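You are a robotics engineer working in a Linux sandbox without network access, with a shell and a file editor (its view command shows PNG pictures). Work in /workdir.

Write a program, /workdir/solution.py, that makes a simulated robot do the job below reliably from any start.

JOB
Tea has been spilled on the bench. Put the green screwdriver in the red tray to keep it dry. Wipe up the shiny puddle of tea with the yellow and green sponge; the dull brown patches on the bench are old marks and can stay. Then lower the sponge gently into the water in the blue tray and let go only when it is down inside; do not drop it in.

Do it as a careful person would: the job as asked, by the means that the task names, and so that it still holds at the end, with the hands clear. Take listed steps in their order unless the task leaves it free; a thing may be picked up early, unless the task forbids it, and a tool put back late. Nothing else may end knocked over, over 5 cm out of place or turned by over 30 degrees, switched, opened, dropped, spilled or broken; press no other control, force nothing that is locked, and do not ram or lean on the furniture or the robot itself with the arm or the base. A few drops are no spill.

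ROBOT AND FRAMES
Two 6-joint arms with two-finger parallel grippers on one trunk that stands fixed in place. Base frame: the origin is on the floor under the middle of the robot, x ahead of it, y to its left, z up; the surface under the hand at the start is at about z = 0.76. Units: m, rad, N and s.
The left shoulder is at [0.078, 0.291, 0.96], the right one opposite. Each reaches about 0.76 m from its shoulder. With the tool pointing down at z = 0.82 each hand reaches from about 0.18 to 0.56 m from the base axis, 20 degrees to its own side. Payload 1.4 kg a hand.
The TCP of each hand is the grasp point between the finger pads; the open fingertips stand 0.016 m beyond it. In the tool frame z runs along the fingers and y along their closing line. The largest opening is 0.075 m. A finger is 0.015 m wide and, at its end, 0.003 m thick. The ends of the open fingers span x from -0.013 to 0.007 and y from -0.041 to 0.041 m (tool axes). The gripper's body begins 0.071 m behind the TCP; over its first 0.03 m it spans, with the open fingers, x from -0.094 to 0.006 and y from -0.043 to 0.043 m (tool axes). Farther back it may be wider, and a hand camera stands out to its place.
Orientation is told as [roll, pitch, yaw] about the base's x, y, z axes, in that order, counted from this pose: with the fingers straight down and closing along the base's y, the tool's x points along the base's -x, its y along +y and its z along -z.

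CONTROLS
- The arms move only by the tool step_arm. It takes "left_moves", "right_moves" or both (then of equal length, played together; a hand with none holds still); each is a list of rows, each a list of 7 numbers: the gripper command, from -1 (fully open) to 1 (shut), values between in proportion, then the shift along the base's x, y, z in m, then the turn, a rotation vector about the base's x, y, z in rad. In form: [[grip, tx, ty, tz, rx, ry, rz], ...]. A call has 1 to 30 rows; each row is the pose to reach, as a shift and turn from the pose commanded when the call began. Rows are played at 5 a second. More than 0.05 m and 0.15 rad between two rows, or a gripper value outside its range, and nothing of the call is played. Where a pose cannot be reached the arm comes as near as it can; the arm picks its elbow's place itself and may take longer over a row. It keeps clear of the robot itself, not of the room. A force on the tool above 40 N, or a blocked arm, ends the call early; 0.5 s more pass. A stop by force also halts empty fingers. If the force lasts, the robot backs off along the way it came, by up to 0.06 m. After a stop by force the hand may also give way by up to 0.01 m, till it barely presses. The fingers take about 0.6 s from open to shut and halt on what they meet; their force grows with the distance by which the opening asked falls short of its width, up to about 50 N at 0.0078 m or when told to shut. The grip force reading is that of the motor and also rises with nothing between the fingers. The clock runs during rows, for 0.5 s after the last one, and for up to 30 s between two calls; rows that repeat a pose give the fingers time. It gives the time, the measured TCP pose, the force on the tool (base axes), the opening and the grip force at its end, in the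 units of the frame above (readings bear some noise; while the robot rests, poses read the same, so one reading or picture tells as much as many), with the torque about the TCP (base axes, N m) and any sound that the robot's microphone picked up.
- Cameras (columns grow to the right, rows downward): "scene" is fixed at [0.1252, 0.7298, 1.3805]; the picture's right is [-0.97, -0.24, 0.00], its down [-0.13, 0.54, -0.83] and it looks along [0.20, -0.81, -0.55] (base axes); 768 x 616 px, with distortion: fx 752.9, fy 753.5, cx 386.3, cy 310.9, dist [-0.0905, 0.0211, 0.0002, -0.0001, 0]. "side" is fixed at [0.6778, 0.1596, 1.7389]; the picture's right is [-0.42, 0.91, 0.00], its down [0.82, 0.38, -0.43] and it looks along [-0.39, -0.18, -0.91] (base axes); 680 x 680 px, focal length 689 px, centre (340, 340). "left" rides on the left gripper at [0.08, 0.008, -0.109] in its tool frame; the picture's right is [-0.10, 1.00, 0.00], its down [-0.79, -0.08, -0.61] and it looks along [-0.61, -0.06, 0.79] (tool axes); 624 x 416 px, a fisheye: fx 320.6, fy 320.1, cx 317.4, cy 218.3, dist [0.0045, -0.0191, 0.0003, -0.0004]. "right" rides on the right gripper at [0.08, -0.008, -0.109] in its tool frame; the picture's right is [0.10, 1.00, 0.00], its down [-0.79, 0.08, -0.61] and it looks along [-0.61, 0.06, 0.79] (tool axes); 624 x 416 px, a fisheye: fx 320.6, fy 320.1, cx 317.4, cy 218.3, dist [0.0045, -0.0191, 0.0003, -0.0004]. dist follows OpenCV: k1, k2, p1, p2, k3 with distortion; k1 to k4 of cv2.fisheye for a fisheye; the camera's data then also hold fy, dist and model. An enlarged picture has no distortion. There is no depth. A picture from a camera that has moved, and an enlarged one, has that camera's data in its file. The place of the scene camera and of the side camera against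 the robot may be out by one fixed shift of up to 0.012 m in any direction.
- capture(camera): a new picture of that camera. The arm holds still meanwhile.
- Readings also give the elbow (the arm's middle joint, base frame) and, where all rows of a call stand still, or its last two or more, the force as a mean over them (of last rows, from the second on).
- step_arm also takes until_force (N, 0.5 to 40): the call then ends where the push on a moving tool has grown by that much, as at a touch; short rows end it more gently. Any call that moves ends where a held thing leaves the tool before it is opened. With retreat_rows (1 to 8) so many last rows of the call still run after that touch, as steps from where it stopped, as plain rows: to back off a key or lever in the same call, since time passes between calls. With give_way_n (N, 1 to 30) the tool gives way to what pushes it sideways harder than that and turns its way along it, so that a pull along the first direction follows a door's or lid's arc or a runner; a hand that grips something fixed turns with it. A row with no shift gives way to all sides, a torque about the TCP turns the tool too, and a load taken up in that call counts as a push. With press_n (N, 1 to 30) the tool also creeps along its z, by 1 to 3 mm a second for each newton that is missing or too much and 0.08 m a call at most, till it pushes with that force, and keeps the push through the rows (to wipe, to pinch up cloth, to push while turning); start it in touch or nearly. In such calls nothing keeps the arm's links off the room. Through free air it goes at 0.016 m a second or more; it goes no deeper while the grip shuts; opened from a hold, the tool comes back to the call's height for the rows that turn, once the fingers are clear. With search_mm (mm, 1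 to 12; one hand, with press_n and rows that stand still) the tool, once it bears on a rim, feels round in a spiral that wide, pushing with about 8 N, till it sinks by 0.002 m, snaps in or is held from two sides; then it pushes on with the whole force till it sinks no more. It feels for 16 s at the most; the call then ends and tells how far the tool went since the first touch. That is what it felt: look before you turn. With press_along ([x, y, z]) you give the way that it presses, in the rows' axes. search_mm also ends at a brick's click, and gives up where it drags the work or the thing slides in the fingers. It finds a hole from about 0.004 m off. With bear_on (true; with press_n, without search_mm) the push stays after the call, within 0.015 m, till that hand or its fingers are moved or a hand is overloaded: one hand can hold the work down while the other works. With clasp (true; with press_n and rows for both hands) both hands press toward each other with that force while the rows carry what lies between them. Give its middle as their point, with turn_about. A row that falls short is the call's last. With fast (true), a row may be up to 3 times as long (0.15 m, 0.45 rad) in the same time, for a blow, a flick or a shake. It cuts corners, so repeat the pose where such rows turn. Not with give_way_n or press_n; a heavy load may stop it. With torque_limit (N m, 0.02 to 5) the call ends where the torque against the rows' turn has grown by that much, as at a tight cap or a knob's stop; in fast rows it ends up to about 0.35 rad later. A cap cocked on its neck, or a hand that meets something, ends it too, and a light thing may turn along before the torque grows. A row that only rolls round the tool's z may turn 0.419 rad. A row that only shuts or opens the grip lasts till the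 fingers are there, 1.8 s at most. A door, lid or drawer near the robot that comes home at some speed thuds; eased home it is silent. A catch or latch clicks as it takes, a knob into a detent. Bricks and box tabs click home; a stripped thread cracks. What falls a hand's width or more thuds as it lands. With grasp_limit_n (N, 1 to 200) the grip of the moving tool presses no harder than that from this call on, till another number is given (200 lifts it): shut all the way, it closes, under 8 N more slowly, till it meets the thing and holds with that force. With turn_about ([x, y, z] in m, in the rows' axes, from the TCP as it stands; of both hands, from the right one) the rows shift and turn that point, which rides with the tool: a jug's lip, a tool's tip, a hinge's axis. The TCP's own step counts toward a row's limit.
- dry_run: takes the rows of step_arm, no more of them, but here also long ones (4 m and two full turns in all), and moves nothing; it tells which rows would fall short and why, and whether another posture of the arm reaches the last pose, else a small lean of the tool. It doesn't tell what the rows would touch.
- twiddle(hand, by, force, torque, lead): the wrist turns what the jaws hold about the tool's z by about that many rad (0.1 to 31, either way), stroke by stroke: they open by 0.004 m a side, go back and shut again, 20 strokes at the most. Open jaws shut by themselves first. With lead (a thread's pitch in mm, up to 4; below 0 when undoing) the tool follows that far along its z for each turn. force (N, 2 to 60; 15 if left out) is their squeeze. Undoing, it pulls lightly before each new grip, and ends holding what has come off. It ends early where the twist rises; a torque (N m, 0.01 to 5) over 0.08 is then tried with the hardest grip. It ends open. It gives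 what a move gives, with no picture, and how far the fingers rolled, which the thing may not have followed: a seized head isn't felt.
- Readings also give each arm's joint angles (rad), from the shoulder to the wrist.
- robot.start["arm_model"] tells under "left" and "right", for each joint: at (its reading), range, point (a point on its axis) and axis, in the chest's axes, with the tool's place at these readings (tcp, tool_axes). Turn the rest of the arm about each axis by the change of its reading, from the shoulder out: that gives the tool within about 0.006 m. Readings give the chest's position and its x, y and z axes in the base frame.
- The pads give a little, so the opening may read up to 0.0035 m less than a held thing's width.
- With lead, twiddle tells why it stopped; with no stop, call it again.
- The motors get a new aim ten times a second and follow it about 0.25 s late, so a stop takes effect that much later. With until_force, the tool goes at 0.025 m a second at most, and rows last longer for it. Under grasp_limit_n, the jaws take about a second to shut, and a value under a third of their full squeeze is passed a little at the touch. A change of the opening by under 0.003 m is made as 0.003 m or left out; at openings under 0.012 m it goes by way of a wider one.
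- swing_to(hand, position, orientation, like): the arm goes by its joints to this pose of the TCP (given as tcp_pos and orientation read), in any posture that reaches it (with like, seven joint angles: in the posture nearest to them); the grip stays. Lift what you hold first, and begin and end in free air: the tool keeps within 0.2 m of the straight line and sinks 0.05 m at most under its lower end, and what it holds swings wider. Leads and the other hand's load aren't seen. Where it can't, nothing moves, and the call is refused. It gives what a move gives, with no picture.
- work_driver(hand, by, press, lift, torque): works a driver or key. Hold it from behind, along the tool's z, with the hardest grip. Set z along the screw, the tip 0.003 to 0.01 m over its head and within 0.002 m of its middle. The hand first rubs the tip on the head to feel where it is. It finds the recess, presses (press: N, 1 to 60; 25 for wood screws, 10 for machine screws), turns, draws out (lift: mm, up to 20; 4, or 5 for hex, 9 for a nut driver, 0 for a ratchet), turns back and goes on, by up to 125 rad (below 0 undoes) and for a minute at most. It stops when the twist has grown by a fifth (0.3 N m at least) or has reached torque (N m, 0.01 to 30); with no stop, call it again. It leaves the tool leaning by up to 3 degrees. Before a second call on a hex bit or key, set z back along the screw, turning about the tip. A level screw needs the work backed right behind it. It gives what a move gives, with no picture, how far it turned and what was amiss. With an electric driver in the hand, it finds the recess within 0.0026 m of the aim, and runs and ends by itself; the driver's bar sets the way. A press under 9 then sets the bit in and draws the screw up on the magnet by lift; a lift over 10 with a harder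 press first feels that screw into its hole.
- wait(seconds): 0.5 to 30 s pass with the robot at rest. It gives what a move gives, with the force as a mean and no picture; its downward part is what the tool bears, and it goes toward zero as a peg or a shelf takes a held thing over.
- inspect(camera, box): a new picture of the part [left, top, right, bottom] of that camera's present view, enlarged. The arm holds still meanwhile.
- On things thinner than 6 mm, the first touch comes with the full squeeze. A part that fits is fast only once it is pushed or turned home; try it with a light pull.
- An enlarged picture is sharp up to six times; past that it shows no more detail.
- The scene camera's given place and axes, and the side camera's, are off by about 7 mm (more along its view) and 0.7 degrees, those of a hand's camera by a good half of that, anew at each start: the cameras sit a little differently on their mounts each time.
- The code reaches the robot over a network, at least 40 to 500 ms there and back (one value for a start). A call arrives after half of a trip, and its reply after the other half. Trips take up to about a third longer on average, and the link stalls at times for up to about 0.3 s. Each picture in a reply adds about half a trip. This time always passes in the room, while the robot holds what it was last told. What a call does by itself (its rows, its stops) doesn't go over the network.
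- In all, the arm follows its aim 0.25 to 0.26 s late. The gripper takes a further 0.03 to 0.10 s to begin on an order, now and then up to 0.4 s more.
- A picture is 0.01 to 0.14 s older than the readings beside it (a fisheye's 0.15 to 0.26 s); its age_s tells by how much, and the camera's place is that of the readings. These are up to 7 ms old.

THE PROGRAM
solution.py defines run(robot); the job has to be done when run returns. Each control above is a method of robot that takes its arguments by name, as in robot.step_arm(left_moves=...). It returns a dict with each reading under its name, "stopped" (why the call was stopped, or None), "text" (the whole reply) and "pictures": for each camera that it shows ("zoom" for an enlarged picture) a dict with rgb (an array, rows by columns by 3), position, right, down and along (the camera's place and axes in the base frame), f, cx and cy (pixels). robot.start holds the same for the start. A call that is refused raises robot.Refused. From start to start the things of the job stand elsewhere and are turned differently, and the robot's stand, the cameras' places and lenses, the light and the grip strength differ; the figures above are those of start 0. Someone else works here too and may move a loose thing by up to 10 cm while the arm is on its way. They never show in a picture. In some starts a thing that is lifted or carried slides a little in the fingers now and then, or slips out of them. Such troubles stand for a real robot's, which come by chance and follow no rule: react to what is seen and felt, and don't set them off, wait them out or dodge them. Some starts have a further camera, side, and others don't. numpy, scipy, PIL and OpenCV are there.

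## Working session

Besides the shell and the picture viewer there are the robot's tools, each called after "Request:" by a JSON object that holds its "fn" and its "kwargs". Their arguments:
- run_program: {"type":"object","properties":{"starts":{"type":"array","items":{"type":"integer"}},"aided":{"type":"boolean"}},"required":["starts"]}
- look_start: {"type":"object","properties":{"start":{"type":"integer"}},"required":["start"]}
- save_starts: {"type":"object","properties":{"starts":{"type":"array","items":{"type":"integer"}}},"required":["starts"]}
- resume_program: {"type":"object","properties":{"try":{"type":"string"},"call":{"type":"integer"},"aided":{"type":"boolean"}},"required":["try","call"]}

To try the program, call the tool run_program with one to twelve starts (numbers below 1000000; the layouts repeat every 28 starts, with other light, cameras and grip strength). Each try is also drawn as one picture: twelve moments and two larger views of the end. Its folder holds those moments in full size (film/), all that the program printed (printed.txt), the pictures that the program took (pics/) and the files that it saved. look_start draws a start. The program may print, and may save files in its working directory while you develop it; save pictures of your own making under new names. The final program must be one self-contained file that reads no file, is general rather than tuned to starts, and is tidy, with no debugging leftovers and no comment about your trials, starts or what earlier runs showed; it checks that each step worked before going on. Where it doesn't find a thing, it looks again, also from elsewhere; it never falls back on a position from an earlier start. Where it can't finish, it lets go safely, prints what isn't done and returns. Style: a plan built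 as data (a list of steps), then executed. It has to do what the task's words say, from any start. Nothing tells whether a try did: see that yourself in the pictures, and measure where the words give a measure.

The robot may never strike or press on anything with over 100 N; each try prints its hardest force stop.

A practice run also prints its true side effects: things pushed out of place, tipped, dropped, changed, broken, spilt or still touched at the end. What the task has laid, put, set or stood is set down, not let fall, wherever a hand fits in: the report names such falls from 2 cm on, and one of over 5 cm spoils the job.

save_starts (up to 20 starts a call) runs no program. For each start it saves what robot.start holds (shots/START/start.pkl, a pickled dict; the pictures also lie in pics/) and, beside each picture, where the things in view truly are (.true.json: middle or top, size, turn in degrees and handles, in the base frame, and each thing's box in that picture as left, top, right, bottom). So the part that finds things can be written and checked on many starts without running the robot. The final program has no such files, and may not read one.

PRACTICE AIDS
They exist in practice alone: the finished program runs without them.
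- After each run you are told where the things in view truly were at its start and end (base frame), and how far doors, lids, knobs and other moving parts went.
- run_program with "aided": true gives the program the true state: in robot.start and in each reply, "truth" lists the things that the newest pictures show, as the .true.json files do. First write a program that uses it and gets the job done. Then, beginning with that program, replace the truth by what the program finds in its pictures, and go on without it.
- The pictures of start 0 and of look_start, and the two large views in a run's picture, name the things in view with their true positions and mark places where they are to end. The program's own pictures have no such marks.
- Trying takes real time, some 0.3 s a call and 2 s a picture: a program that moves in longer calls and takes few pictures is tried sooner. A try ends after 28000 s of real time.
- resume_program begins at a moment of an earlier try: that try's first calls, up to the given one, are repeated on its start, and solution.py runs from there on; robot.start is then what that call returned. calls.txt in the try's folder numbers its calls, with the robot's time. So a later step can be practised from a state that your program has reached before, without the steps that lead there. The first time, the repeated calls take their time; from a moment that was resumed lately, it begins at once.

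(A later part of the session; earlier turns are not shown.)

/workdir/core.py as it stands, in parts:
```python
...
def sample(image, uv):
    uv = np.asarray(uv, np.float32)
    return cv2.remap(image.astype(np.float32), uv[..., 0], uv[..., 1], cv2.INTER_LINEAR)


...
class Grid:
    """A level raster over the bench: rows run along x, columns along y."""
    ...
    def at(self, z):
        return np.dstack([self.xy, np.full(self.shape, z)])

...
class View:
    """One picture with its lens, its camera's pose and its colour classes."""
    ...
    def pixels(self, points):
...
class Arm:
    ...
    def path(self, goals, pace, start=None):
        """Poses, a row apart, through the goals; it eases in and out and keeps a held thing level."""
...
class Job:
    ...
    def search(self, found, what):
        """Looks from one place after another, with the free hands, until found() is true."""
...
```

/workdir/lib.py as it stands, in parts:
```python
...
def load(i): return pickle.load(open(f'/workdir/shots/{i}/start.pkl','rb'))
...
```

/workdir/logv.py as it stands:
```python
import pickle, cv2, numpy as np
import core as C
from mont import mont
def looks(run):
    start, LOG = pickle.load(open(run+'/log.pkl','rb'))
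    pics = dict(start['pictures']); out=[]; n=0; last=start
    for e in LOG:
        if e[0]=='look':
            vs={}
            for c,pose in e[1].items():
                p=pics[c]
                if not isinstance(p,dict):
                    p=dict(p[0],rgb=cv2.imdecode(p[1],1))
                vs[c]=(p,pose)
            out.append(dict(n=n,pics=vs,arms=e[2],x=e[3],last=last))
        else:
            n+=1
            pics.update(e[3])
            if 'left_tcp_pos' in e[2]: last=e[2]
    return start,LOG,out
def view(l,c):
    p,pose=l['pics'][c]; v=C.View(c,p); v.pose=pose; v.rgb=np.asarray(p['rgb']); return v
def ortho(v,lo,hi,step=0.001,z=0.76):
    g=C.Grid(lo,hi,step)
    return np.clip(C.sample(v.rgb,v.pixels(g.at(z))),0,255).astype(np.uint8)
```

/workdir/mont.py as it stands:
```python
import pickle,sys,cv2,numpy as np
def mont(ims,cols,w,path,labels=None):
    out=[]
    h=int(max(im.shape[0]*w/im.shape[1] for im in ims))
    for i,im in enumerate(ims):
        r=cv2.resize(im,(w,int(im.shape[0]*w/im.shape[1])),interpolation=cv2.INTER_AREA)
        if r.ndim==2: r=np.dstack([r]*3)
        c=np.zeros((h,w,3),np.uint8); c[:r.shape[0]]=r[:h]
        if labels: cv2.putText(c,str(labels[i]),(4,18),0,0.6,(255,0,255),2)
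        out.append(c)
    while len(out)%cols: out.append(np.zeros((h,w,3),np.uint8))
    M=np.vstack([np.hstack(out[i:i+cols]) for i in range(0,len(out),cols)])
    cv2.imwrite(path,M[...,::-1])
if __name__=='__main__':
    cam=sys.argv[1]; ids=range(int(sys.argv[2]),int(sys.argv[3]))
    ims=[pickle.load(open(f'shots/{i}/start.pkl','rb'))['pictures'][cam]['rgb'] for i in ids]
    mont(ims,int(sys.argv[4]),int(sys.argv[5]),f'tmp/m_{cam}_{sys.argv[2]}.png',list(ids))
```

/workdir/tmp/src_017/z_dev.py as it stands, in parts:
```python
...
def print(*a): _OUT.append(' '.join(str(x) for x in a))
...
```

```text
truly, parts that move: lead plug turns from 0 (shut) to 75 (open) degrees: 0 at the start, 0 to 0 on the way, 0 at the end; lead cable turns from 0 (shut) to 75 (open) degrees: -0 at the start, -0 to -0 on the way, -0 at the end; lead plug turns from 0 (shut) to 75 (open) degrees: -0.1 at the start, -0.1 to -0.1 on the way, -0.1 at the end; crimping pliers handle turns from 0 (shut) to 32 (open) degrees: 0 at the start, 0 to 0 on the way, 0 at the end; lead plug turns from 0 (shut) to 75 (open) degrees: -0.1 at the start, -0.1 to -0.1 on the way, -0.1 at the end; lead cable turns from 0 (shut) to 75 (open) degrees: -0.1 at the start, -0.1 to -0.1 on the way, -0.1 at the end; lead cable turns from 0 (shut) to 75 (open) degrees: -0.1 at the start, -0.1 to -0.1 on the way, -0.1 at the end; lead cable turns from 0 (shut) to 75 (open) degrees: -0 at the start, -0 to -0 on the way, -0 at the end
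Setback: the screwdriver has moved t [178.3]

start 119: the program ran to its end; ended at 183 s after 131 calls; force stops 0; side effects: none; picture: runs/018_start119/film.png
truly, at the start (base frame, m): terminal screwdriver middle [0.226, -0.077, 0.768], turned -117.0 degrees; tray reject top [0.54, 0.04, 0.763], turned 0.0 degrees; sponge middle [0.276, 0.308, 0.776]; TO TEST tray middle [0.543, 0.258, 0.78], turned -53.0 degrees; lead plug middle [0.328, -0.081, 0.764], turned to 0.0 degrees (shut 0.0, open 75.0); lead cable middle [0.341, -0.132, 0.763], turned to -0.0 degrees (shut 0.0, open 75.0); output lead middle [0.358, -0.167, 0.763], turned -141.0 degrees; rubber band middle [0.371, -0.179, 0.761], turned -90.0 degrees; wire offcut middle [0.34, -0.227, 0.761], turned -90.0 degrees; wire offcut middle [0.352, -0.226, 0.761], turned -90.0 degrees; crimping pliers middle [0.467, -0.12, 0.766], turned 12.0 degrees; wire offcut middle [0.329, -0.241, 0.761], turned -90.0 degrees; crimping pliers handle middle [0.471, -0.148, 0.766], turned to 0.0 degrees (shut 0.0, open 32.0); wire offcut middle [0.317, -0.262, 0.761], turned -90.0 degrees; lead plug middle [0.365, -0.251, 0.764], turned to -0.1 degrees (shut 0.0, open 75.0); lead plug middle [0.351, -0.287, 0.764], turned to -0.1 degrees (shut 0.0, open 75.0)
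truly, at the end (base frame, m): terminal screwdriver middle [0.569, 0.048, 0.772], turned 2.0 degrees; tray reject top [0.536, 0.048, 0.763], turned 1.0 degrees; sponge middle [0.53, 0.274, 0.78]; TO TEST tray middle [0.543, 0.258, 0.78], turned -53.0 degrees; wire offcut middle [0.31, -0.306, 0.761], turned -90.0 degrees; lead plug middle [0.351, -0.287, 0.764], turned to -0.1 degrees (shut 0.0, open 75.0); wire offcut middle [0.317, -0.262, 0.761], turned -90.0 degrees; wired led driver middle [0.336, -0.406, 0.77], turned 16.0 degrees; lead cable middle [0.373, -0.335, 0.763], turned to -0.1 degrees (shut 0.0, open 75.0); terminal release button middle [0.335, -0.431, 0.779], slid to -0.0 (shut 0.0, open 0.002); lead cable middle [0.378, -0.302, 0.763], turned to -0.1 degrees (shut 0.0, open 75.0); wired led driver middle [0.305, -0.427, 0.77], turned 16.0 degrees; lead plug middle [0.375, -0.37, 0.764], turned to -0.0 degrees (shut 0.0, open 75.0); wire offcut middle [0.329, -0.241, 0.761], turned -90.0 degrees; output lead middle [0.391, -0.339, 0.762], turned -153.0 degrees; terminal release button middle [0.304, -0.452, 0.779], slid to -0.0 (shut 0.0, open 0.002)
truly, parts that move: lead plug turns from 0 (shut) to 75 (open) degrees: 0 at the start, 0 to 0 on the way, 0 at the end; lead cable turns from 0 (shut) to 75 (open) degrees: -0 at the start, -0 to -0 on the way, -0 at the end; crimping pliers handle turns from 0 (shut) to 32 (open) degrees: 0 at the start, 0 to 0 on the way, 0 at the end; lead plug turns from 0 (shut) to 75 (open) degrees: -0.1 at the start, -0.1 to -0.1 on the way, -0.1 at the end; lead plug turns from 0 (shut) to 75 (open) degrees: -0.1 at the start, -0.1 to -0.1 on the way, -0.1 at the end; lead cable turns from 0 (shut) to 75 (open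) degrees: -0.1 at the start, -0.1 to -0.1 on the way, -0.1 at the end; lead cable turns from 0 (shut) to 75 (open) degrees: -0.1 at the start, -0.1 to -0.1 on the way, -0.1 at the end; lead plug turns from 0 (shut) to 75 (open) degrees: -0 at the start, -0 to -0 on the way, -0 at the end
 t [182.0]

start 120: the program ran to its end; ended at 161 s after 126 calls; force stops 0; side effects: none; picture: runs/018_start120/film.png
truly, at the start (base frame, m): terminal screwdriver middle [0.236, -0.152, 0.768], turned 81.0 degrees; tray reject top [0.54, -0.01, 0.763], turned 0.0 degrees; sponge middle [0.279, 0.245, 0.776]; TO TEST tray middle [0.471, 0.21, 0.78], turned -139.0 degrees; lead plug middle [0.328, -0.131, 0.764], turned to 0.0 degrees (shut 0.0, open 75.0); lead cable middle [0.341, -0.182, 0.763], turned to -0.0 degrees (shut 0.0, open 75.0); output lead middle [0.358, -0.217, 0.763], turned -141.0 degrees; rubber band middle [0.371, -0.229, 0.761], turned -90.0 degrees; crimping pliers middle [0.467, -0.17, 0.766], turned 12.0 degrees; wire offcut middle [0.34, -0.277, 0.761], turned -90.0 degrees; wire offcut middle [0.352, -0.276, 0.761], turned -90.0 degrees; crimping pliers handle middle [0.471, -0.198, 0.766], turned to 0.0 degrees (shut 0.0, open 32.0); wire offcut middle [0.329, -0.291, 0.761], turned -90.0 degrees; REJECT tray middle [0.54, -0.01, 0.78], turned 0.0 degrees; lead plug middle [0.365, -0.301, 0.764], turned to -0.1 degrees (shut 0.0, open 75.0); wire offcut middle [0.317, -0.312, 0.761], turned -90.0 degrees
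truly, at the end (base frame, m): terminal screwdriver middle [0.509, 0.0, 0.772], turned 135.0 degrees; tray reject top [0.539, -0.013, 0.763], turned 0.0 degrees; sponge middle [0.467, 0.204, 0.78]; TO TEST tray middle [0.471, 0.21, 0.78], turned -139.0 degrees; wire offcut middle [0.317, -0.312, 0.761], turned -90.0 degrees; wire offcut middle [0.31, -0.356, 0.761], turned -90.0 degrees; lead plug middle [0.351, -0.337, 0.764], turned to -0.1 degrees (shut 0.0, open 75.0); wire offcut middle [0.329, -0.291, 0.761], turned -90.0 degrees; wire offcut middle [0.34, -0.277, 0.761], turned -90.0 degrees; lead plug middle [0.365, -0.301, 0.764], turned to -0.1 degrees (shut 0.0, open 75.0); wire offcut middle [0.352, -0.276, 0.761], turned -90.0 degrees; lead cable middle [0.378, -0.352, 0.763], turned to -0.1 degrees (shut 0.0, open 75.0); lead cable middle [0.373, -0.385, 0.763], turned to -0.1 degrees (shut 0.0, open 75.0); output lead middle [0.399, -0.347, 0.762], turned -10.0 degrees; output lead middle [0.391, -0.389, 0.762], turned -153.0 degrees; lead plug middle [0.375, -0.42, 0.764], turned to -0.0 degrees (shut 0.0, open 75.0)
truly, parts that move: lead plug turns from 0 (shut) to 75 (open) degrees: 0 at the start, 0 to 0 on the way, 0 at the end; lead cable turns from 0 (shut) to 75 (open) degrees: -0 at the start, -0 to -0 on the way, -0 at the end; crimping pliers handle turns from 0 (shut) to 32 (open) degrees: 0 at the start, 0 to 0 on the way, 0 at the end; lead plug turns from 0 (shut) to 75 (open) degrees: -0.1 at the start, -0.1 to -0.1 on the way, -0.1 at the end; lead plug turns from 0 (shut) to 75 (open) degrees: -0.1 at the start, -0.1 to -0.1 on the way, -0.1 at the end; lead cable turns from 0 (shut) to 75 (open) degrees: -0.1 at the start, -0.1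 to -0.1 on the way, -0.1 at the end; lead cable turns from 0 (shut) to 75 (open) degrees: -0.1 at the start, -0.1 to -0.1 on the way, -0.1 at the end; lead plug turns from 0 (shut) to 75 (open) degrees: -0 at the start, -0 to -0 on the way, -0 at the end
 t [160.5]

start 126: the program ran to its end; ended at 210 s after 121 calls; force stops 0; side effects: none; picture: runs/018_start126/film.png
truly, at the start (base frame, m): terminal screwdriver middle [0.314, -0.245, 0.768], turned -39.0 degrees; tray reject top [0.621, -0.069, 0.763], turned 174.0 degrees; sponge middle [0.336, 0.15, 0.776]; TO TEST tray middle [0.539, 0.13, 0.78], turned -3.0 degrees; lead plug middle [0.378, -0.181, 0.764], turned to 0.0 degrees (shut 0.0, open 75.0); lead cable middle [0.391, -0.232, 0.763], turned to -0.0 degrees (shut 0.0, open 75.0); output lead middle [0.408, -0.267, 0.763], turned -141.0 degrees; rubber band middle [0.421, -0.279, 0.761], turned -90.0 degrees; wire offcut middle [0.39, -0.327, 0.761], turned -90.0 degrees; wire offcut middle [0.402, -0.326, 0.761], turned -90.0 degrees; crimping pliers middle [0.517, -0.22, 0.766], turned 12.0 degrees; wire offcut middle [0.379, -0.341, 0.761], turned -90.0 degrees; crimping pliers handle middle [0.521, -0.248, 0.766], turned to 0.0 degrees (shut 0.0, open 32.0); wire offcut middle [0.367, -0.362, 0.761], turned -90.0 degrees; lead plug middle [0.415, -0.351, 0.764], turned to -0.1 degrees (shut 0.0, open 75.0); lead plug middle [0.401, -0.387, 0.764], turned to -0.1 degrees (shut 0.0, open 75.0)
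truly, at the end (base frame, m): terminal screwdriver middle [0.605, -0.059, 0.772], turned 130.0 degrees; tray reject top [0.621, -0.07, 0.763], turned 174.0 degrees; sponge middle [0.535, 0.129, 0.78]; TO TEST tray middle [0.539, 0.13, 0.78], turned -3.0 degrees; wire offcut middle [0.367, -0.362, 0.761], turned -90.0 degrees; wire offcut middle [0.379, -0.341, 0.761], turned -90.0 degrees; wire offcut middle [0.39, -0.327, 0.761], turned -90.0 degrees; wire offcut middle [0.402, -0.326, 0.761], turned -90.0 degrees; wire offcut middle [0.36, -0.406, 0.761], turned -90.0 degrees; output lead middle [0.408, -0.267, 0.763], turned -141.0 degrees; lead plug middle [0.415, -0.351, 0.764], turned to -0.1 degrees (shut 0.0, open 75.0); lead plug middle [0.401, -0.387, 0.764], turned to -0.1 degrees (shut 0.0, open 75.0); lead cable middle [0.391, -0.232, 0.763], turned to -0.0 degrees (shut 0.0, open 75.0); rubber band middle [0.421, -0.279, 0.761], turned -90.0 degrees; lead cable middle [0.428, -0.402, 0.763], turned to -0.1 degrees (shut 0.0, open 75.0); lead plug middle [0.378, -0.181, 0.764], turned to 0.0 degrees (shut 0.0, open 75.0)
truly, parts that move: lead plug turns from 0 (shut) to 75 (open) degrees: 0 at the start, 0 to 0 on the way, 0 at the end; lead cable turns from 0 (shut) to 75 (open) degrees: -0 at the start, -0 to -0 on the way, -0 at the end; crimping pliers handle turns from 0 (shut) to 32 (open) degrees: 0 at the start, 0 to 0 on the way, 0 at the end; lead plug turns from 0 (shut) to 75 (open) degrees: -0.1 at the start, -0.1 to -0.1 on the way, -0.1 at the end; lead plug turns from 0 (shut) to 75 (open) degrees: -0.1 at the start, -0.1 to -0.1 on the way, -0.1 at the end; lead cable turns from 0 (shut) to 75 (open) degrees: -0 at the start, -0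 to -0 on the way, -0 at the end; lead cable turns from 0 (shut) to 75 (open) degrees: -0.1 at the start, -0.1 to -0.1 on the way, -0.1 at the end; flat nose pliers handle turns from 0 (shut) to 32 (open) degrees: -0 at the start, -0 to -0 on the way, -0 at the end
 t [207.6]

start 133: the program ran to its end; ended at 164 s after 118 calls; force stops 0; side effects: none; picture: runs/018_start133/film.png
truly, at the start (base frame, m): terminal screwdriver middle [0.247, -0.228, 0.768], turned 43.0 degrees; tray reject top [0.54, 0.04, 0.763], turned 0.0 degrees; sponge middle [0.323, 0.248, 0.776]; TO TEST tray middle [0.576, 0.265, 0.78], turned 107.0 degrees; lead plug middle [0.328, -0.081, 0.764], turned to 0.0 degrees (shut 0.0, open 75.0); lead cable middle [0.341, -0.132, 0.763], turned to -0.0 degrees (shut 0.0, open 75.0); output lead middle [0.358, -0.167, 0.763], turned -141.0 degrees; rubber band middle [0.371, -0.179, 0.761], turned -90.0 degrees; wire offcut middle [0.34, -0.227, 0.761], turned -90.0 degrees; crimping pliers middle [0.467, -0.12, 0.766], turned 12.0 degrees; wire offcut middle [0.352, -0.226, 0.761], turned -90.0 degrees; wire offcut middle [0.329, -0.241, 0.761], turned -90.0 degrees; crimping pliers handle middle [0.471, -0.148, 0.766], turned to 0.0 degrees (shut 0.0, open 32.0); wire offcut middle [0.317, -0.262, 0.761], turned -90.0 degrees; lead plug middle [0.365, -0.251, 0.764], turned to -0.1 degrees (shut 0.0, open 75.0); lead plug middle [0.351, -0.287, 0.764], turned to -0.1 degrees (shut 0.0, open 75.0)
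truly, at the end (base frame, m): terminal screwdriver middle [0.523, 0.052, 0.772], turned 137.0 degrees; tray reject top [0.542, 0.039, 0.763], turned 0.0 degrees; sponge middle [0.572, 0.281, 0.78]; TO TEST tray middle [0.576, 0.265, 0.78], turned 107.0 degrees; wire offcut middle [0.31, -0.306, 0.761], turned -90.0 degrees; lead plug middle [0.351, -0.287, 0.764], turned to -0.1 degrees (shut 0.0, open 75.0); wired led driver middle [0.336, -0.406, 0.77], turned 16.0 degrees; terminal release button middle [0.335, -0.431, 0.779], slid to -0.0 (shut 0.0, open 0.002); wire offcut middle [0.317, -0.262, 0.761], turned -90.0 degrees; lead cable middle [0.373, -0.335, 0.763], turned to -0.1 degrees (shut 0.0, open 75.0); wired led driver middle [0.305, -0.427, 0.77], turned 16.0 degrees; lead plug middle [0.375, -0.37, 0.764], turned to -0.0 degrees (shut 0.0, open 75.0); lead cable middle [0.378, -0.302, 0.763], turned to -0.1 degrees (shut 0.0, open 75.0); terminal release button middle [0.304, -0.452, 0.779], slid to -0.0 (shut 0.0, open 0.002); output lead middle [0.391, -0.339, 0.762], turned -153.0 degrees; wire offcut middle [0.329, -0.241, 0.761], turned -90.0 degrees
truly, parts that move: lead plug turns from 0 (shut) to 75 (open) degrees: 0 at the start, 0 to 0 on the way, 0 at the end; lead cable turns from 0 (shut) to 75 (open) degrees: -0 at the start, -0 to -0 on the way, -0 at the end; crimping pliers handle turns from 0 (shut) to 32 (open) degrees: 0 at the start, 0 to 0 on the way, 0 at the end; lead plug turns from 0 (shut) to 75 (open) degrees: -0.1 at the start, -0.1 to -0.1 on the way, -0.1 at the end; lead plug turns from 0 (shut) to 75 (open) degrees: -0.1 at the start, -0.1 to -0.1 on the way, -0.1 at the end; terminal release button slides from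 0 (shut) to 2 (open) mm: -0 at the start, -0 to -0 on the way, -0 at the end; lead cable turns from 0 (shut) to 75 (open) degrees: -0.1 at the start, -0.1 to -0.1 on the way, -0.1 at the end; lead plug turns from 0 (shut) to 75 (open) degrees: -0 at the start, -0 to -0 on the way, -0 at the end
 t [163.3]

start 134: the program ran to its end; ended at 191 s after 130 calls; force stops 0; side effects: none; picture: runs/018_start134/film.png
truly, at the start (base frame, m): terminal screwdriver middle [0.317, -0.302, 0.768], turned 152.0 degrees; tray reject top [0.575, 0.015, 0.763], turned -4.0 degrees; sponge middle [0.368, 0.201, 0.776]; TO TEST tray middle [0.603, 0.21, 0.78], turned -12.0 degrees; lead plug middle [0.378, -0.131, 0.764], turned to 0.0 degrees (shut 0.0, open 75.0); lead cable middle [0.391, -0.182, 0.763], turned to -0.0 degrees (shut 0.0, open 75.0); output lead middle [0.408, -0.217, 0.763], turned -141.0 degrees; rubber band middle [0.421, -0.229, 0.761], turned -90.0 degrees; wire offcut middle [0.39, -0.277, 0.761], turned -90.0 degrees; wire offcut middle [0.402, -0.276, 0.761], turned -90.0 degrees; wire offcut middle [0.379, -0.291, 0.761], turned -90.0 degrees; wire offcut middle [0.367, -0.312, 0.761], turned -90.0 degrees; crimping pliers middle [0.517, -0.17, 0.766], turned 12.0 degrees; lead plug middle [0.415, -0.301, 0.764], turned to -0.1 degrees (shut 0.0, open 75.0); crimping pliers handle middle [0.521, -0.198, 0.766], turned to 0.0 degrees (shut 0.0, open 32.0); lead plug middle [0.401, -0.337, 0.764], turned to -0.1 degrees (shut 0.0, open 75.0)
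truly, at the end (base frame, m): terminal screwdriver middle [0.593, 0.031, 0.772], turned -42.0 degrees; tray reject top [0.571, 0.007, 0.763], turned -3.0 degrees; sponge middle [0.611, 0.207, 0.78]; TO TEST tray middle [0.603, 0.21, 0.78], turned -12.0 degrees; wire offcut middle [0.36, -0.356, 0.761], turned -90.0 degrees; wire offcut middle [0.367, -0.311, 0.761], turned -90.0 degrees; wire offcut middle [0.379, -0.291, 0.761], turned -90.0 degrees; lead plug middle [0.401, -0.337, 0.764], turned to -0.1 degrees (shut 0.0, open 75.0); wire offcut middle [0.39, -0.277, 0.761], turned -90.0 degrees; wire offcut middle [0.402, -0.276, 0.761], turned -90.0 degrees; lead plug middle [0.415, -0.301, 0.764], turned to -0.1 degrees (shut 0.0, open 75.0); lead cable middle [0.428, -0.352, 0.763], turned to -0.1 degrees (shut 0.0, open 75.0); lead cable middle [0.423, -0.385, 0.763], turned to -0.1 degrees (shut 0.0, open 75.0); wired led driver middle [0.386, -0.456, 0.77], turned 16.0 degrees; wired led driver middle [0.355, -0.477, 0.77], turned 16.0 degrees; output lead middle [0.408, -0.217, 0.763], turned -141.0 degrees
truly, parts that move: lead plug turns from 0 (shut) to 75 (open) degrees: 0 at the start, 0 to 0 on the way, 0 at the end; lead cable turns from 0 (shut) to 75 (open) degrees: -0 at the start, -0 to -0 on the way, -0 at the end; lead plug turns from 0 (shut) to 75 (open) degrees: -0.1 at the start, -0.1 to -0.1 on the way, -0.1 at the end; crimping pliers handle turns from 0 (shut) to 32 (open) degrees: 0 at the start, 0 to 0 on the way, 0 at the end; lead plug turns from 0 (shut) to 75 (open) degrees: -0.1 at the start, -0.1 to -0.1 on the way, -0.1 at the end; lead cable turns from 0 (shut) to 75 (open) degrees: -0.1 at the start, -0.1 to -0.1 on the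 way, -0.1 at the end; lead cable turns from 0 (shut) to 75 (open) degrees: -0.1 at the start, -0.1 to -0.1 on the way, -0.1 at the end; lead cable turns from 0 (shut) to 75 (open) degrees: -0 at the start, -0 to -0 on the way, -0 at the end
 t [189.5]
```

```bash
cd /workdir && python3 events.py '018_*' | cut -c1-220 | head -40; python3 ends.py '018_*'; cat ends.py; ls runs/018_start112 runs/018_start112/film; ls runs/018_start112/pics | tail -8
```

```text
018_start112 plug gap 9000 | 
018_start113 plug gap 9000 | 
018_start114 plug gap 9000 | 
018_start115 plug gap 9000 | 
018_start116 plug gap 9000 | 
018_start117 plug gap 9000 | 
018_start118 plug gap 9000 | 
018_start119 plug gap 9000 | 
018_start120 plug gap 9000 | 
018_start126 plug gap 9000 | 
018_start133 plug gap 9000 | 
018_start134 plug gap 9000 | 
import sys,glob; sys.path.insert(0,'/workdir')
from logv import *
ims=[];lab=[]
for r in sorted(sum((glob.glob('runs/'+a) for a in sys.argv[1:]),[])):
    im=cv2.imread(r+'/film.png')[...,::-1]; ims.append(im[600:,70:570]); lab.append(r[9:])
mont(ims,4,390,'tmp/m1.png',lab)
runs/018_start112:
calls.txt
dev.txt
film
film.png
log.pkl
pics
printed.txt
solution.py

runs/018_start112/film:
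00_0s.png
01_17s.png
02_32s.png
03_42s.png
04_63s.png
05_69s.png
06_85s.png
07_99s.png
08_132s.png
09_151s.png
10_171s.png
11_186s.png
131_scene.json
131_scene.png
132_side.json
132_side.png
133_left.json
133_left.png
134_right.json
134_right.png
```

View /workdir/tmp/m1.png

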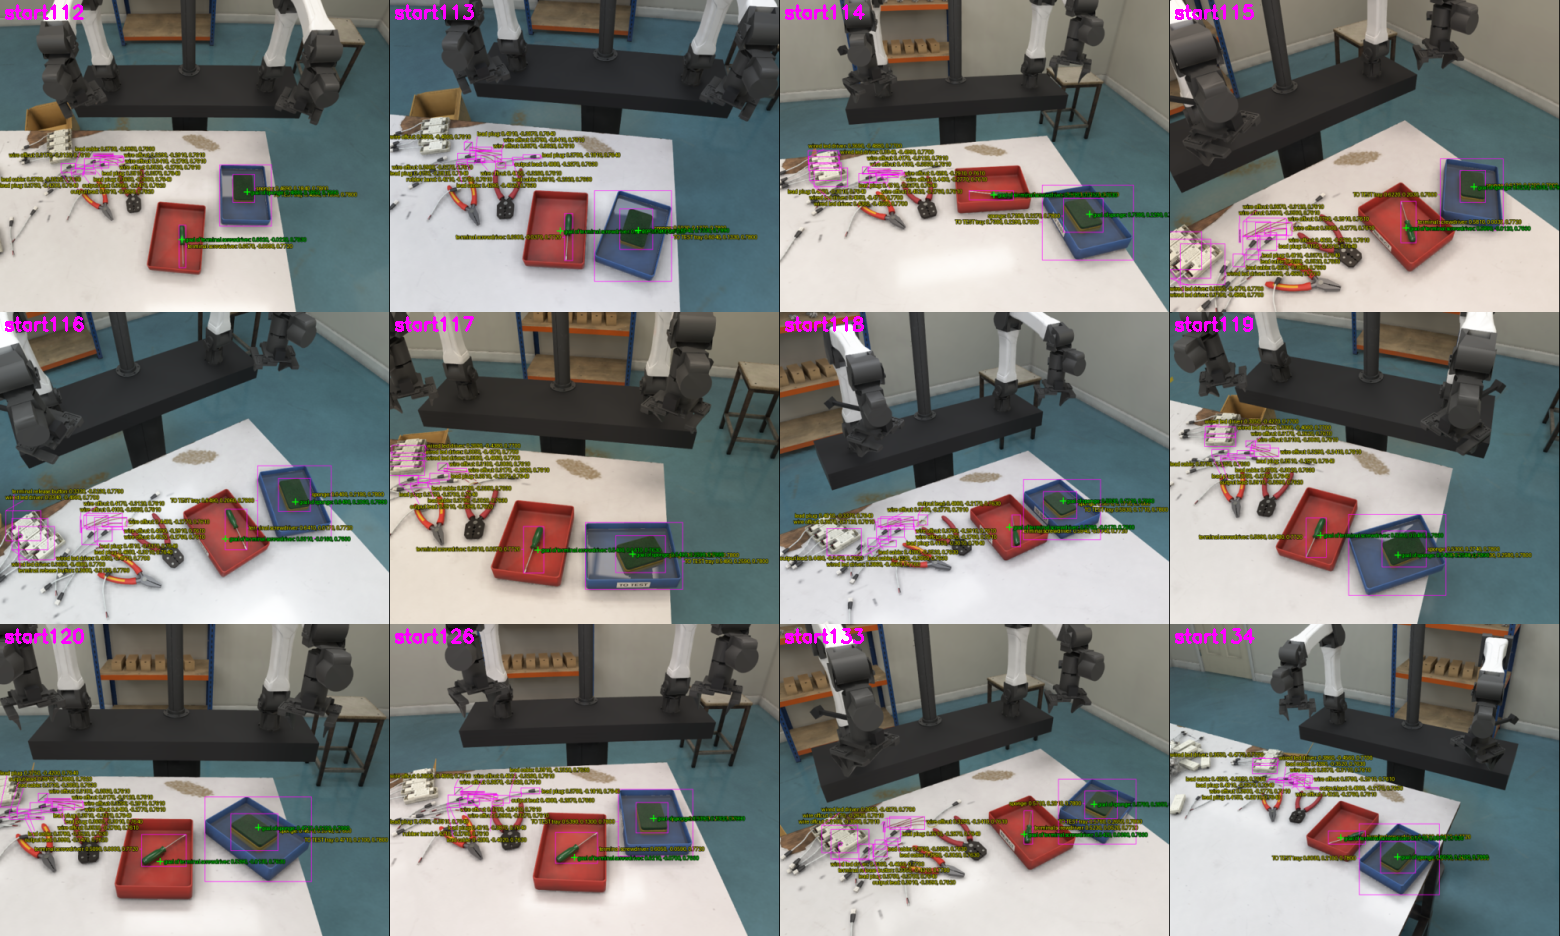

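```bash
cd /workdir && cat > wipes.py <<'EOF'
import sys,glob,json; sys.path.insert(0,'/workdir')
from logv import *
import core
def pic(p):
    d=json.load(open(p[:-4]+'.json')); d['rgb']=cv2.imread(p)[...,::-1].copy(); return d
G=core.Grid((0.14,-0.14),(0.54,0.34),0.002)
ims=[];lab=[]
for r in sorted(sum((glob.glob('runs/'+a) for a in sys.argv[1:]),[])):
    row=[]
    ps=sorted(glob.glob(r+'/pics/*_side.png')) or sorted(glob.glob(r+'/pics/*_scene.png'))
    sc=sorted(glob.glob(r+'/pics/*_scene.png'))
    for p in (ps[1],ps[-1],sc[-1]):
        d=pic(p); v=core.View(p.split('_')[-1][:-4],d)
        row.append(core.sample(d['rgb'],v.pixels(G.at(0.76))).astype(np.uint8)[::-1,::-1])
    ims.append(np.hstack(row)); lab.append(r[9:])
mont(ims,3,520,'tmp/m1.png',lab)
EOF
python3 wipes.py '018_*'; cat runs/018_start118/dev.txt | cut -c1-200 | sed -n 1,70p
```

```text
  look #0 red:srlS 592,-11,0 | blu:srlS 594,172,-2 | spo:srlS 355,109,164 | scr:srlS 323,-264,-94 | lE [-0.6 -0.1  1.4] [-3. -2.  6.] | rE [-0.4  2.9 -1.8] [ 0. -8.  3.]
   #1 t5.6 l x7  p[0.2941, 0.3518, 0.9659] F[1.1, -1.0, 1.3] w0.0749 g0.1  
   #2 t7.8 r x8  p[0.2901, -0.3211, 0.9672] F[2.6, 0.8, 0.6] w0.0749 g0.1  
  look #6 red:sSlr 592,-11,0 | blu:sSl 594,171,-2 | spo:sSlr 355,109,164 | scr:sSr 324,-265,-94 | lE [-1.5 -0.8  1.2] [-2. -0.  4.] | rE [ 1.2  2.5 -1.5] [-3. -3.  2.]
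Done: find the things and the puddle
   #9 t14.7 r x11  p[0.3233, -0.3214, 0.8555] F[-0.3, 0.8, 1.7] w0.0749 g0.0  
  look #12 red:sS 592,-12,0 | blu:sS 594,171,-2 | spo:sS 355,108,164 | scr:sSr 324,-265,-93 | rE [ 1.4  1.8 -1.9] [-0.  5. -2.]
   #13 t18.0 r x5  p[0.3226, -0.2975, 0.8039] F[-1.6, -0.7, 1.9] w0.0749 g0.1  
  look #16 red:sS 592,-12,0 | blu:sS 594,171,-2 | spo:sS 355,108,164 | scr:sSr 295,-179,-93 | rE [ 1.6  1.7 -1.8] [-1.  4. -1.]
Setback: the screwdriver has moved
   #17 t21.1 r x4  p[0.3224, -0.2974, 0.8038] F[-0.1, -1.3, 1.8] w0.0749 g0.0  
   #18 t24.1 r x12  p[0.3174, -0.3144, 0.9057] F[1.3, 0.5, -1.5] w0.0749 g0.0  
   #19 t26.9 r x11  p[0.2919, -0.336, 0.9745] F[-5.1, -1.1, -2.3] w0.0749 g0.2  
  look #23 red:sSlr 592,-12,0 | blu:sSl 594,170,-2 | spo:sSl 355,108,164 | scr:sSlr 295,-180,-93 | lE [-1.5 -0.8  1.2] [-3. -1.  3.] | rE [ 1.3  1.7 -2.2] [-4.  1. -2.]
   #26 t33.4 r x11  p[0.299, -0.2395, 0.8586] F[-0.4, 0.7, 1.0] w0.0749 g0.1  
  look #29 red:sS 592,-12,0 | blu:sS 594,170,-2 | spo:sS 355,108,164 | scr:sSr 296,-180,-93 | rE [ 1.6  1.3 -2.1] [-5.  3. -9.]
   #30 t36.6 r x5  p[0.3008, -0.2083, 0.8123] F[-0.2, -0.9, 1.3] w0.0749 g0.0  
  look #33 red:sS 592,-12,0 | blu:sS 594,170,-2 | spo:sS 355,107,164 | scr:sSr 295,-181,-93 | rE [ 1.5  1.6 -2.2] [ -3.   6. -10.]
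   #34 t39.6 r x3  p[0.2961, -0.2095, 0.8103] F[2.5, 0.1, 0.3] w0.0749 g0.0  
  look #37 red:sS 592,-12,0 | blu:sS 595,170,-2 | spo:sS 356,107,164 | scr:sSr 296,-181,-93 | rE [ 1.7  1.7 -2.3] [ -2.   6. -10.]
   #38 t43.0 r x3  p[0.296, -0.2096, 0.8102] F[1.9, -0.3, -0.9] w0.036 g0.1  
   #39 t44.8 r x5 {'until_force': 18} p[0.2975, -0.1972, 0.793] F[0.1, -2.5, 2.9] w0.036 g0.1  
   #40 t46.6 r x6 {'press_n': 2, 'press_along': [0, 0, -1]} p[0.2975, -0.1974, 0.7836] F[0.0, -0.7, 2.2] w0.036 g0.0  
   #41 t48.2 r x5 {'press_n': 2, 'press_along': [0, 0, -1]} p[0.298, -0.1971, 0.7789] F[-1.1, -2.5, 5.4] w0.036 g0.1  
   #42 t51.0 r x8 {'grasp_limit_n': 35} p[0.3016, -0.1964, 0.7788] F[-1.6, -1.0, 5.2] w0.017 g33.9  
   #43 t53.2 r x8  p[0.291, -0.1989, 0.8549] F[0.4, -0.5, -3.2] w0.017 g34.2  
  look #46 red:sS 592,-12,0 | blu:sS 595,170,-2 | spo:sS 356,107,164 | rE [ 1.6  1.6 -2.3] [ -2.   6. -10.]
   #47 t59.4 r x20  p[0.5984, -0.0146, 0.8777] F[-9.1, -5.1, -1.2] w0.017 g33.6  
  look #50 red:sSr 592,-12,0 | blu:sSr 594,170,-2 | spo:S 355,107,164 | rE [-1.3 -4.1 -2.9] [ -4.  -6. -22.]
   #51 t62.4 r x5  p[0.5985, -0.0013, 0.8477] F[-8.1, -5.3, -0.3] w0.017 g34.3  
  look #54 red:sSr 592,-12,0 | blu:sSr 594,170,-2 | spo:S 355,107,164 | rE [-1.3 -6.1 -3.9] [ -2.  -5. -25.]
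   #55 t68.5 r x21 {'press_n': 2, 'press_along': [0, 0, -1]} p[0.6046, 0.0026, 0.7963] F[0.7, -0.2, 2.7] w0.017 g33.6  
   #56 t70.1 r x5 {'press_n': 2, 'press_along': [0, 0, -1]} p[0.6087, 0.0041, 0.7954] F[-5.7, -4.0, 4.4] w0.017 g34.3  
  look #59 red:sS 592,-12,0 | blu:sS 594,170,-2 | spo:S 355,107,164 | rE [-1.2 -6.  -3.8] [ -2.  -5. -24.]
   #60 t72.7 r x4  p[0.6104, 0.0052, 0.7998] F[-3.9, -2.3, 0.4] w0.03 g0.2  {'right hand out of reach, approached as far as the arm can': "row 1 (row 1: the arm can't take that pose from this posture;
   #61 t75.7 r x12  p[0.5679, -0.005, 0.8603] F[1.0, -0.3, -1.9] w0.03 g0.1  
  look #64 red:sSr 578,-20,0 | blu:sSr 594,170,-2 | spo:S 355,107,164 | scr:sSr 624,-20,152 | rE [-1.7 -5.  -3.2] [ -6.  -7. -26.]
   #65 t81.1 r x15  p[0.3015, -0.319, 1.0086] F[4.1, 1.0, 1.7] w0.0746 g0.0  
  look #69 red:sSlr 578,-20,0 | blu:sSl 594,170,-2 | spo:sSl 355,107,164 | scr:sS 624,-21,153 | lE [-1.7 -0.8  1.3] [-4. -1.  2.] | rE [ 1.6 -2.1 -0.7] [-10.  -4. -19.]
Done: put the screwdriver in the red tray
  look #73 red:sSlr 578,-20,0 | blu:sSl 594,170,-2 | spo:sSl 355,107,164 | scr:sS 625,-21,153 | lE [-1.7 -0.9  1.3] [-4. -0.  2.] | rE [ 1.8 -1.4 -0.9] [ -9.  -4. -17.]
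Done: look the bench over again
   #77 t90.3 l x9  p[0.3017, 0.1237, 0.8636] F[0.1, 0.5, 2.1] w0.0749 g0.2  
  look #80 red:sSl 578,-19,0 | blu:sSl 594,170,-1 | spo:sSl 356,107,164 | scr:sS 625,-21,153 | lE [-0.8  0.2  0.8] [-3. -0.  1.]
   #81 t93.5 l x5  p[0.3246, 0.1167, 0.8183] F[-1.9, 0.7, 2.3] w0.0749 g0.0  
  look #84 red:sS 578,-19,0 | blu:sS 594,170,-2 | spo:sSl 355,107,164 | scr:sS 625,-21,153 | lE [-0.8  0.   0.8] [-4. -1.  2.]
   #85 t97.5 l x7 {'until_force': 18} p[0.342, 0.1133, 0.7852] F[-3.0, 1.1, 1.1] w0.0749 g0.0  
  look #88 red:sS 578,-19,0 | blu:sS 594,170,-2 | spo:sSl 355,107,164 | scr:sS 625,-21,153 | lE [-0.8  0.   0.7] [-3. -0.  1.]
   #89 t102.9 l x8 {'grasp_limit_n': 7} p[0.3452, 0.111, 0.7866] F[-2.7, 1.4, 1.1] w0.0535 g4.2  
   #90 t105.1 l x8  p[0.3426, 0.1135, 0.8626] F[0.3, -0.1, -2.8] w0.0504 g4.7  
  look #93 red:sSl 578,-19,0 | blu:sSl 594,170,-2 | scr:sS 625,-21,153 | lE [-0.9  0.3  0.6] [-3. -1.  1.]
   #94 t108.7 l x5  p[0.3727, 0.0524, 0.8763] F[-2.4, 3.6, 0.3] w0.0504 g4.6  
  look #97 red:sSl 578,-19,0 | blu:sSl 594,171,-2 | scr:sS 625,-21,153 | lE [-0.7  0.5  0.9] [-2.  0.  1.]
   #98 t111.8 l x6  p[0.3718, 0.0505, 0.8387] F[0.5, -0.6, 1.6] w0.0504 g4.3  
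   #99 t116.8 l x22 {'press_n': 2, 'press_along': [0, 0, -1]} p[0.3726, 0.049, 0.7854] F[-1.6, 1.6, 5.4] w0.0504 g4.8  
   #100 t118.4 l x5 {'press_n': 2, 'press_along': [0, 0, -1]} p[0.3727, 0.0489, 0.785] F[-1.6, 1.3, 5.4] w0.0504 g5.0  
   #101 t122.1 l x15 {'press_n': 2, 'press_along': [0, 0, -1]} p[0.3757, -0.0498, 0.786] F[-3.2, 9.5, 4.7] w0.0504 g5.6  
   #102 t123.9 l x6 {'press_n': 2, 'press_along': [0, 0, -1]} p[0.3768, -0.0542, 0.7835] F[-0.7, -1.4, 4.6] w0.0504 g5.9  
   #103 t126.1 l x8  p[0.3644, -0.0419, 0.8457] F[0.0, 0.8, -2.5] w0.0504 g4.9  
   #104 t127.5 l x4  p[0.3652, -0.0426, 0.8722] F[-0.2, 0.2, -1.7] w0.0504 g5.2  
   #105 t129.3 l x6  p[0.3599, 0.0481, 0.8762] F[-0.8, -0.8, -0.8] w0.0504 g5.3  
   #106 t134.3 l x22 {'press_n': 2, 'press_along': [0, 0, -1]} p[0.3615, 0.0466, 0.8155] F[-0.4, -0.6, 1.9] w0.0504 g4.6  
   #107 t137.7 l x14 {'press_n': 2, 'press_along': [0, 0, -1]} p[0.3628, 0.0453, 0.7856] F[-0.9, 0.2, 4.6] w0.0504 g5.0  
   #108 t139.3 l x5 {'press_n': 2, 'press_along': [0, 0, -1]} p[0.363, 0.0448, 0.7842] F[-1.2, -0.4, 5.2] w0.0504 g4.8  
   #109 t142.7 l x14 {'press_n': 2, 'press_along': [0, 0, -1]} p[0.3662, -0.0499, 0.786] F[-1.9, 5.6, 4.9] w0.0504 g5.1  
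   #110 t144.5 l x6 {'press_n': 2, 'press_along': [0, 0, -1]} p[0.367, -0.0543, 0.7833] F[0.6, -3.2, 5.8] w0.0504 g5.6  
   #111 t146.7 l x8  p[0.3553, -0.043, 0.8476] F[0.0, 0.7, -2.3] w0.0504 g4.5  
   #112 t148.1 l x4  p[0.3556, -0.0426, 0.8716] F[-0.2, -0.3, -2.6] w0.0504 g4.8  
   #114 t150.8 l x10  p[0.3599, 0.131, 0.8771] F[2.4, -3.0, -0.3] w0.0504 g5.1  
  look #118 red:sSlr 578,-19,-0 | blu:sSl 595,171,-2 | scr:sS 625,-20,153 | lE [-1.   0.4  0.4] [-3. -0.  2.] | rE [ 1.8 -1.  -1.1] [ -8.  -4. -15.]
```

View /workdir/tmp/m1.png

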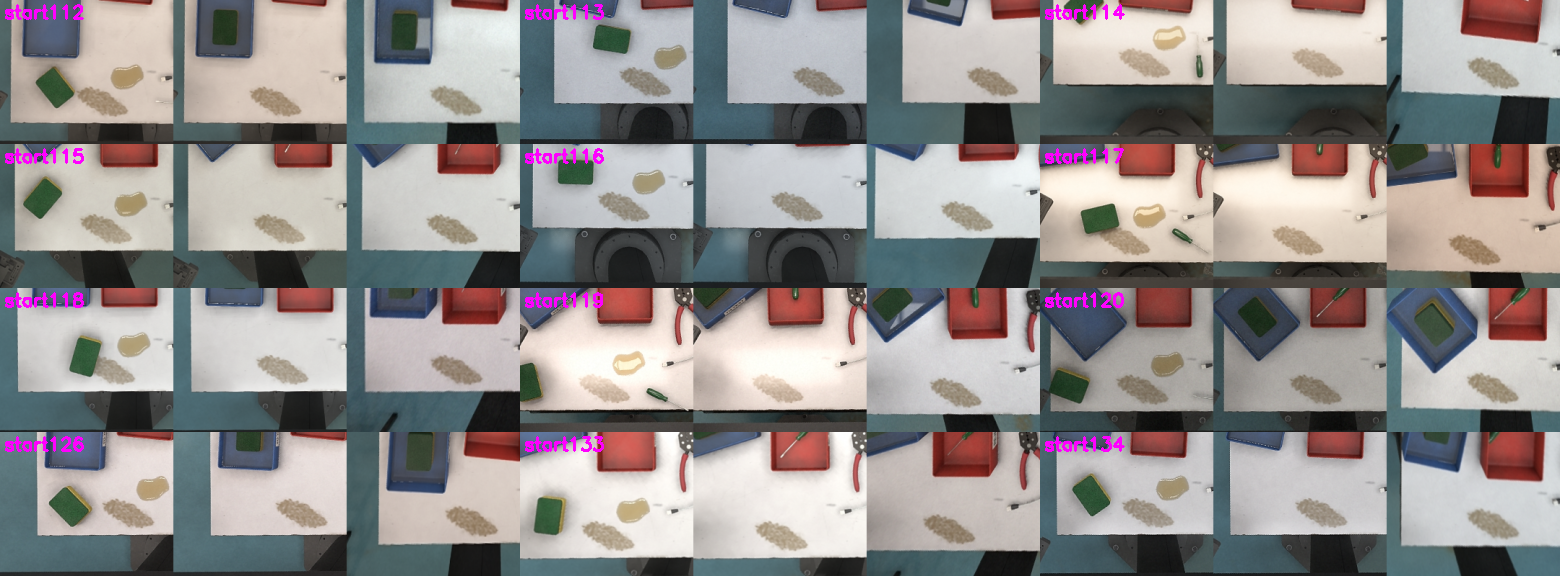

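```bash
cd /workdir && cat > tmp/t_nudge.py <<'EOF'
import sys,glob,re,numpy as np
for r in sorted(sum((glob.glob('/workdir/runs/'+a) for a in sys.argv[1:]),[])):
    L=open(r+'/dev.txt').read().split('\n')
    out=r.split('/')[-1]
    for key,w in (('red','w0.0(29|3)'),('blu','w0.07')):
        looks=[(i,re.search(key+r':\w* e?(-?\d+),(-?\d+)',l)) for i,l in enumerate(L) if 'look #' in l]
        looks=[(i,np.array([int(m[1]),int(m[2])])) for i,m in looks if m]
        rel=[i for i,l in enumerate(L) if re.search(r' x4  p.*'+w,l) and 'look' in L[i-1] and ('press_n' in L[i-2] or 'touch' in L[i-2])]
        if not rel: continue
        i=rel[0] if key=='red' else rel[-1]
        b=[v for j,v in looks if j<i]; a=[v for j,v in looks if j>i]
        p=lambda l: np.array(eval(re.search(r' p(\[.*?\])',l)[1]))*1000
        out+=f" | {key} down {b[-1]-b[-2]} away {a[0]-b[-1]} p {p(L[i]).round()} moved {(p(L[i+1])-p(L[i])).round()}"
    print(out)
EOF
python3 tmp/t_nudge.py '018_*'
```

```text
018_start112 | red down [0 0] away [-6 -2] p [613.  -9. 792.] moved [-41. -12.  64.] | blu down [1 0] away [-1  0] p [468. 183. 787.] moved [-5.  3. 91.]
018_start113 | red down [4 2] away [-8 -7] p [596. -35. 782.] moved [-38. -18.  73.] | blu down [-1  1] away [ 0 -1] p [581. 142. 783.] moved [-26.   7.  85.]
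018_start114 | red down [ 4 -2] away [-7  4] p [608.  40. 790.] moved [-27.  24.  71.] | blu down [ 1 -1] away [0 0] p [709. 225. 799.] moved [-39.   3.  67.]
018_start115 | red down [2 1] away [-2 -3] p [596.   2. 791.] moved [-36.  -7.  71.] | blu down [0 0] away [ 0 -1] p [604. 232. 792.] moved [-24.  19.  76.]
018_start116 | red down [3 3] away [-11  -9] p [616.  24. 799.] moved [-30. -26.  63.] | blu down [-1  0] away [1 0] p [627. 221. 778.] moved [-31.   7.  80.]
018_start117 | red down [0 0] away [0 1] p [519.  41. 777.] moved [-32.  10.  79.] | blu down [0 1] away [0 0] p [550. 284. 786.] moved [-5. -1. 95.]
018_start118 | red down [0 0] away [-14  -8] p [610.   5. 800.] moved [-43. -10.  60.] | blu down [0 0] away [0 0] p [576. 170. 788.] moved [-27.   6.  79.]
018_start119 | red down [1 0] away [-5  9] p [521.  41. 777.] moved [-34.   6.  78.] | blu down [0 0] away [1 0] p [530. 282. 783.] moved [-12.   5.  94.]
018_start120 | red down [1 0] away [-2 -3] p [530. -13. 786.] moved [-15. -13.  84.] | blu down [0 0] away [0 0] p [467. 202. 784.] moved [-6.  2. 91.]
018_start126 | red down [4 1] away [-4 -2] p [625. -70. 798.] moved [-27. -14.  75.] | blu down [0 0] away [0 0] p [527. 128. 789.] moved [-20.   6.  90.]
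018_start133 | red down [5 2] away [-3 -3] p [551.  37. 785.] moved [-26. -24.  75.] | blu down [0 0] away [0 1] p [575. 277. 784.] moved [ -5.   1. 100.]
018_start134 | red down [5 4] away [-10 -12] p [581.  52. 794.] moved [-24. -35.  63.] | blu down [0 0] away [0 0] p [593. 212. 781.] moved [-25.   6.  91.]
```

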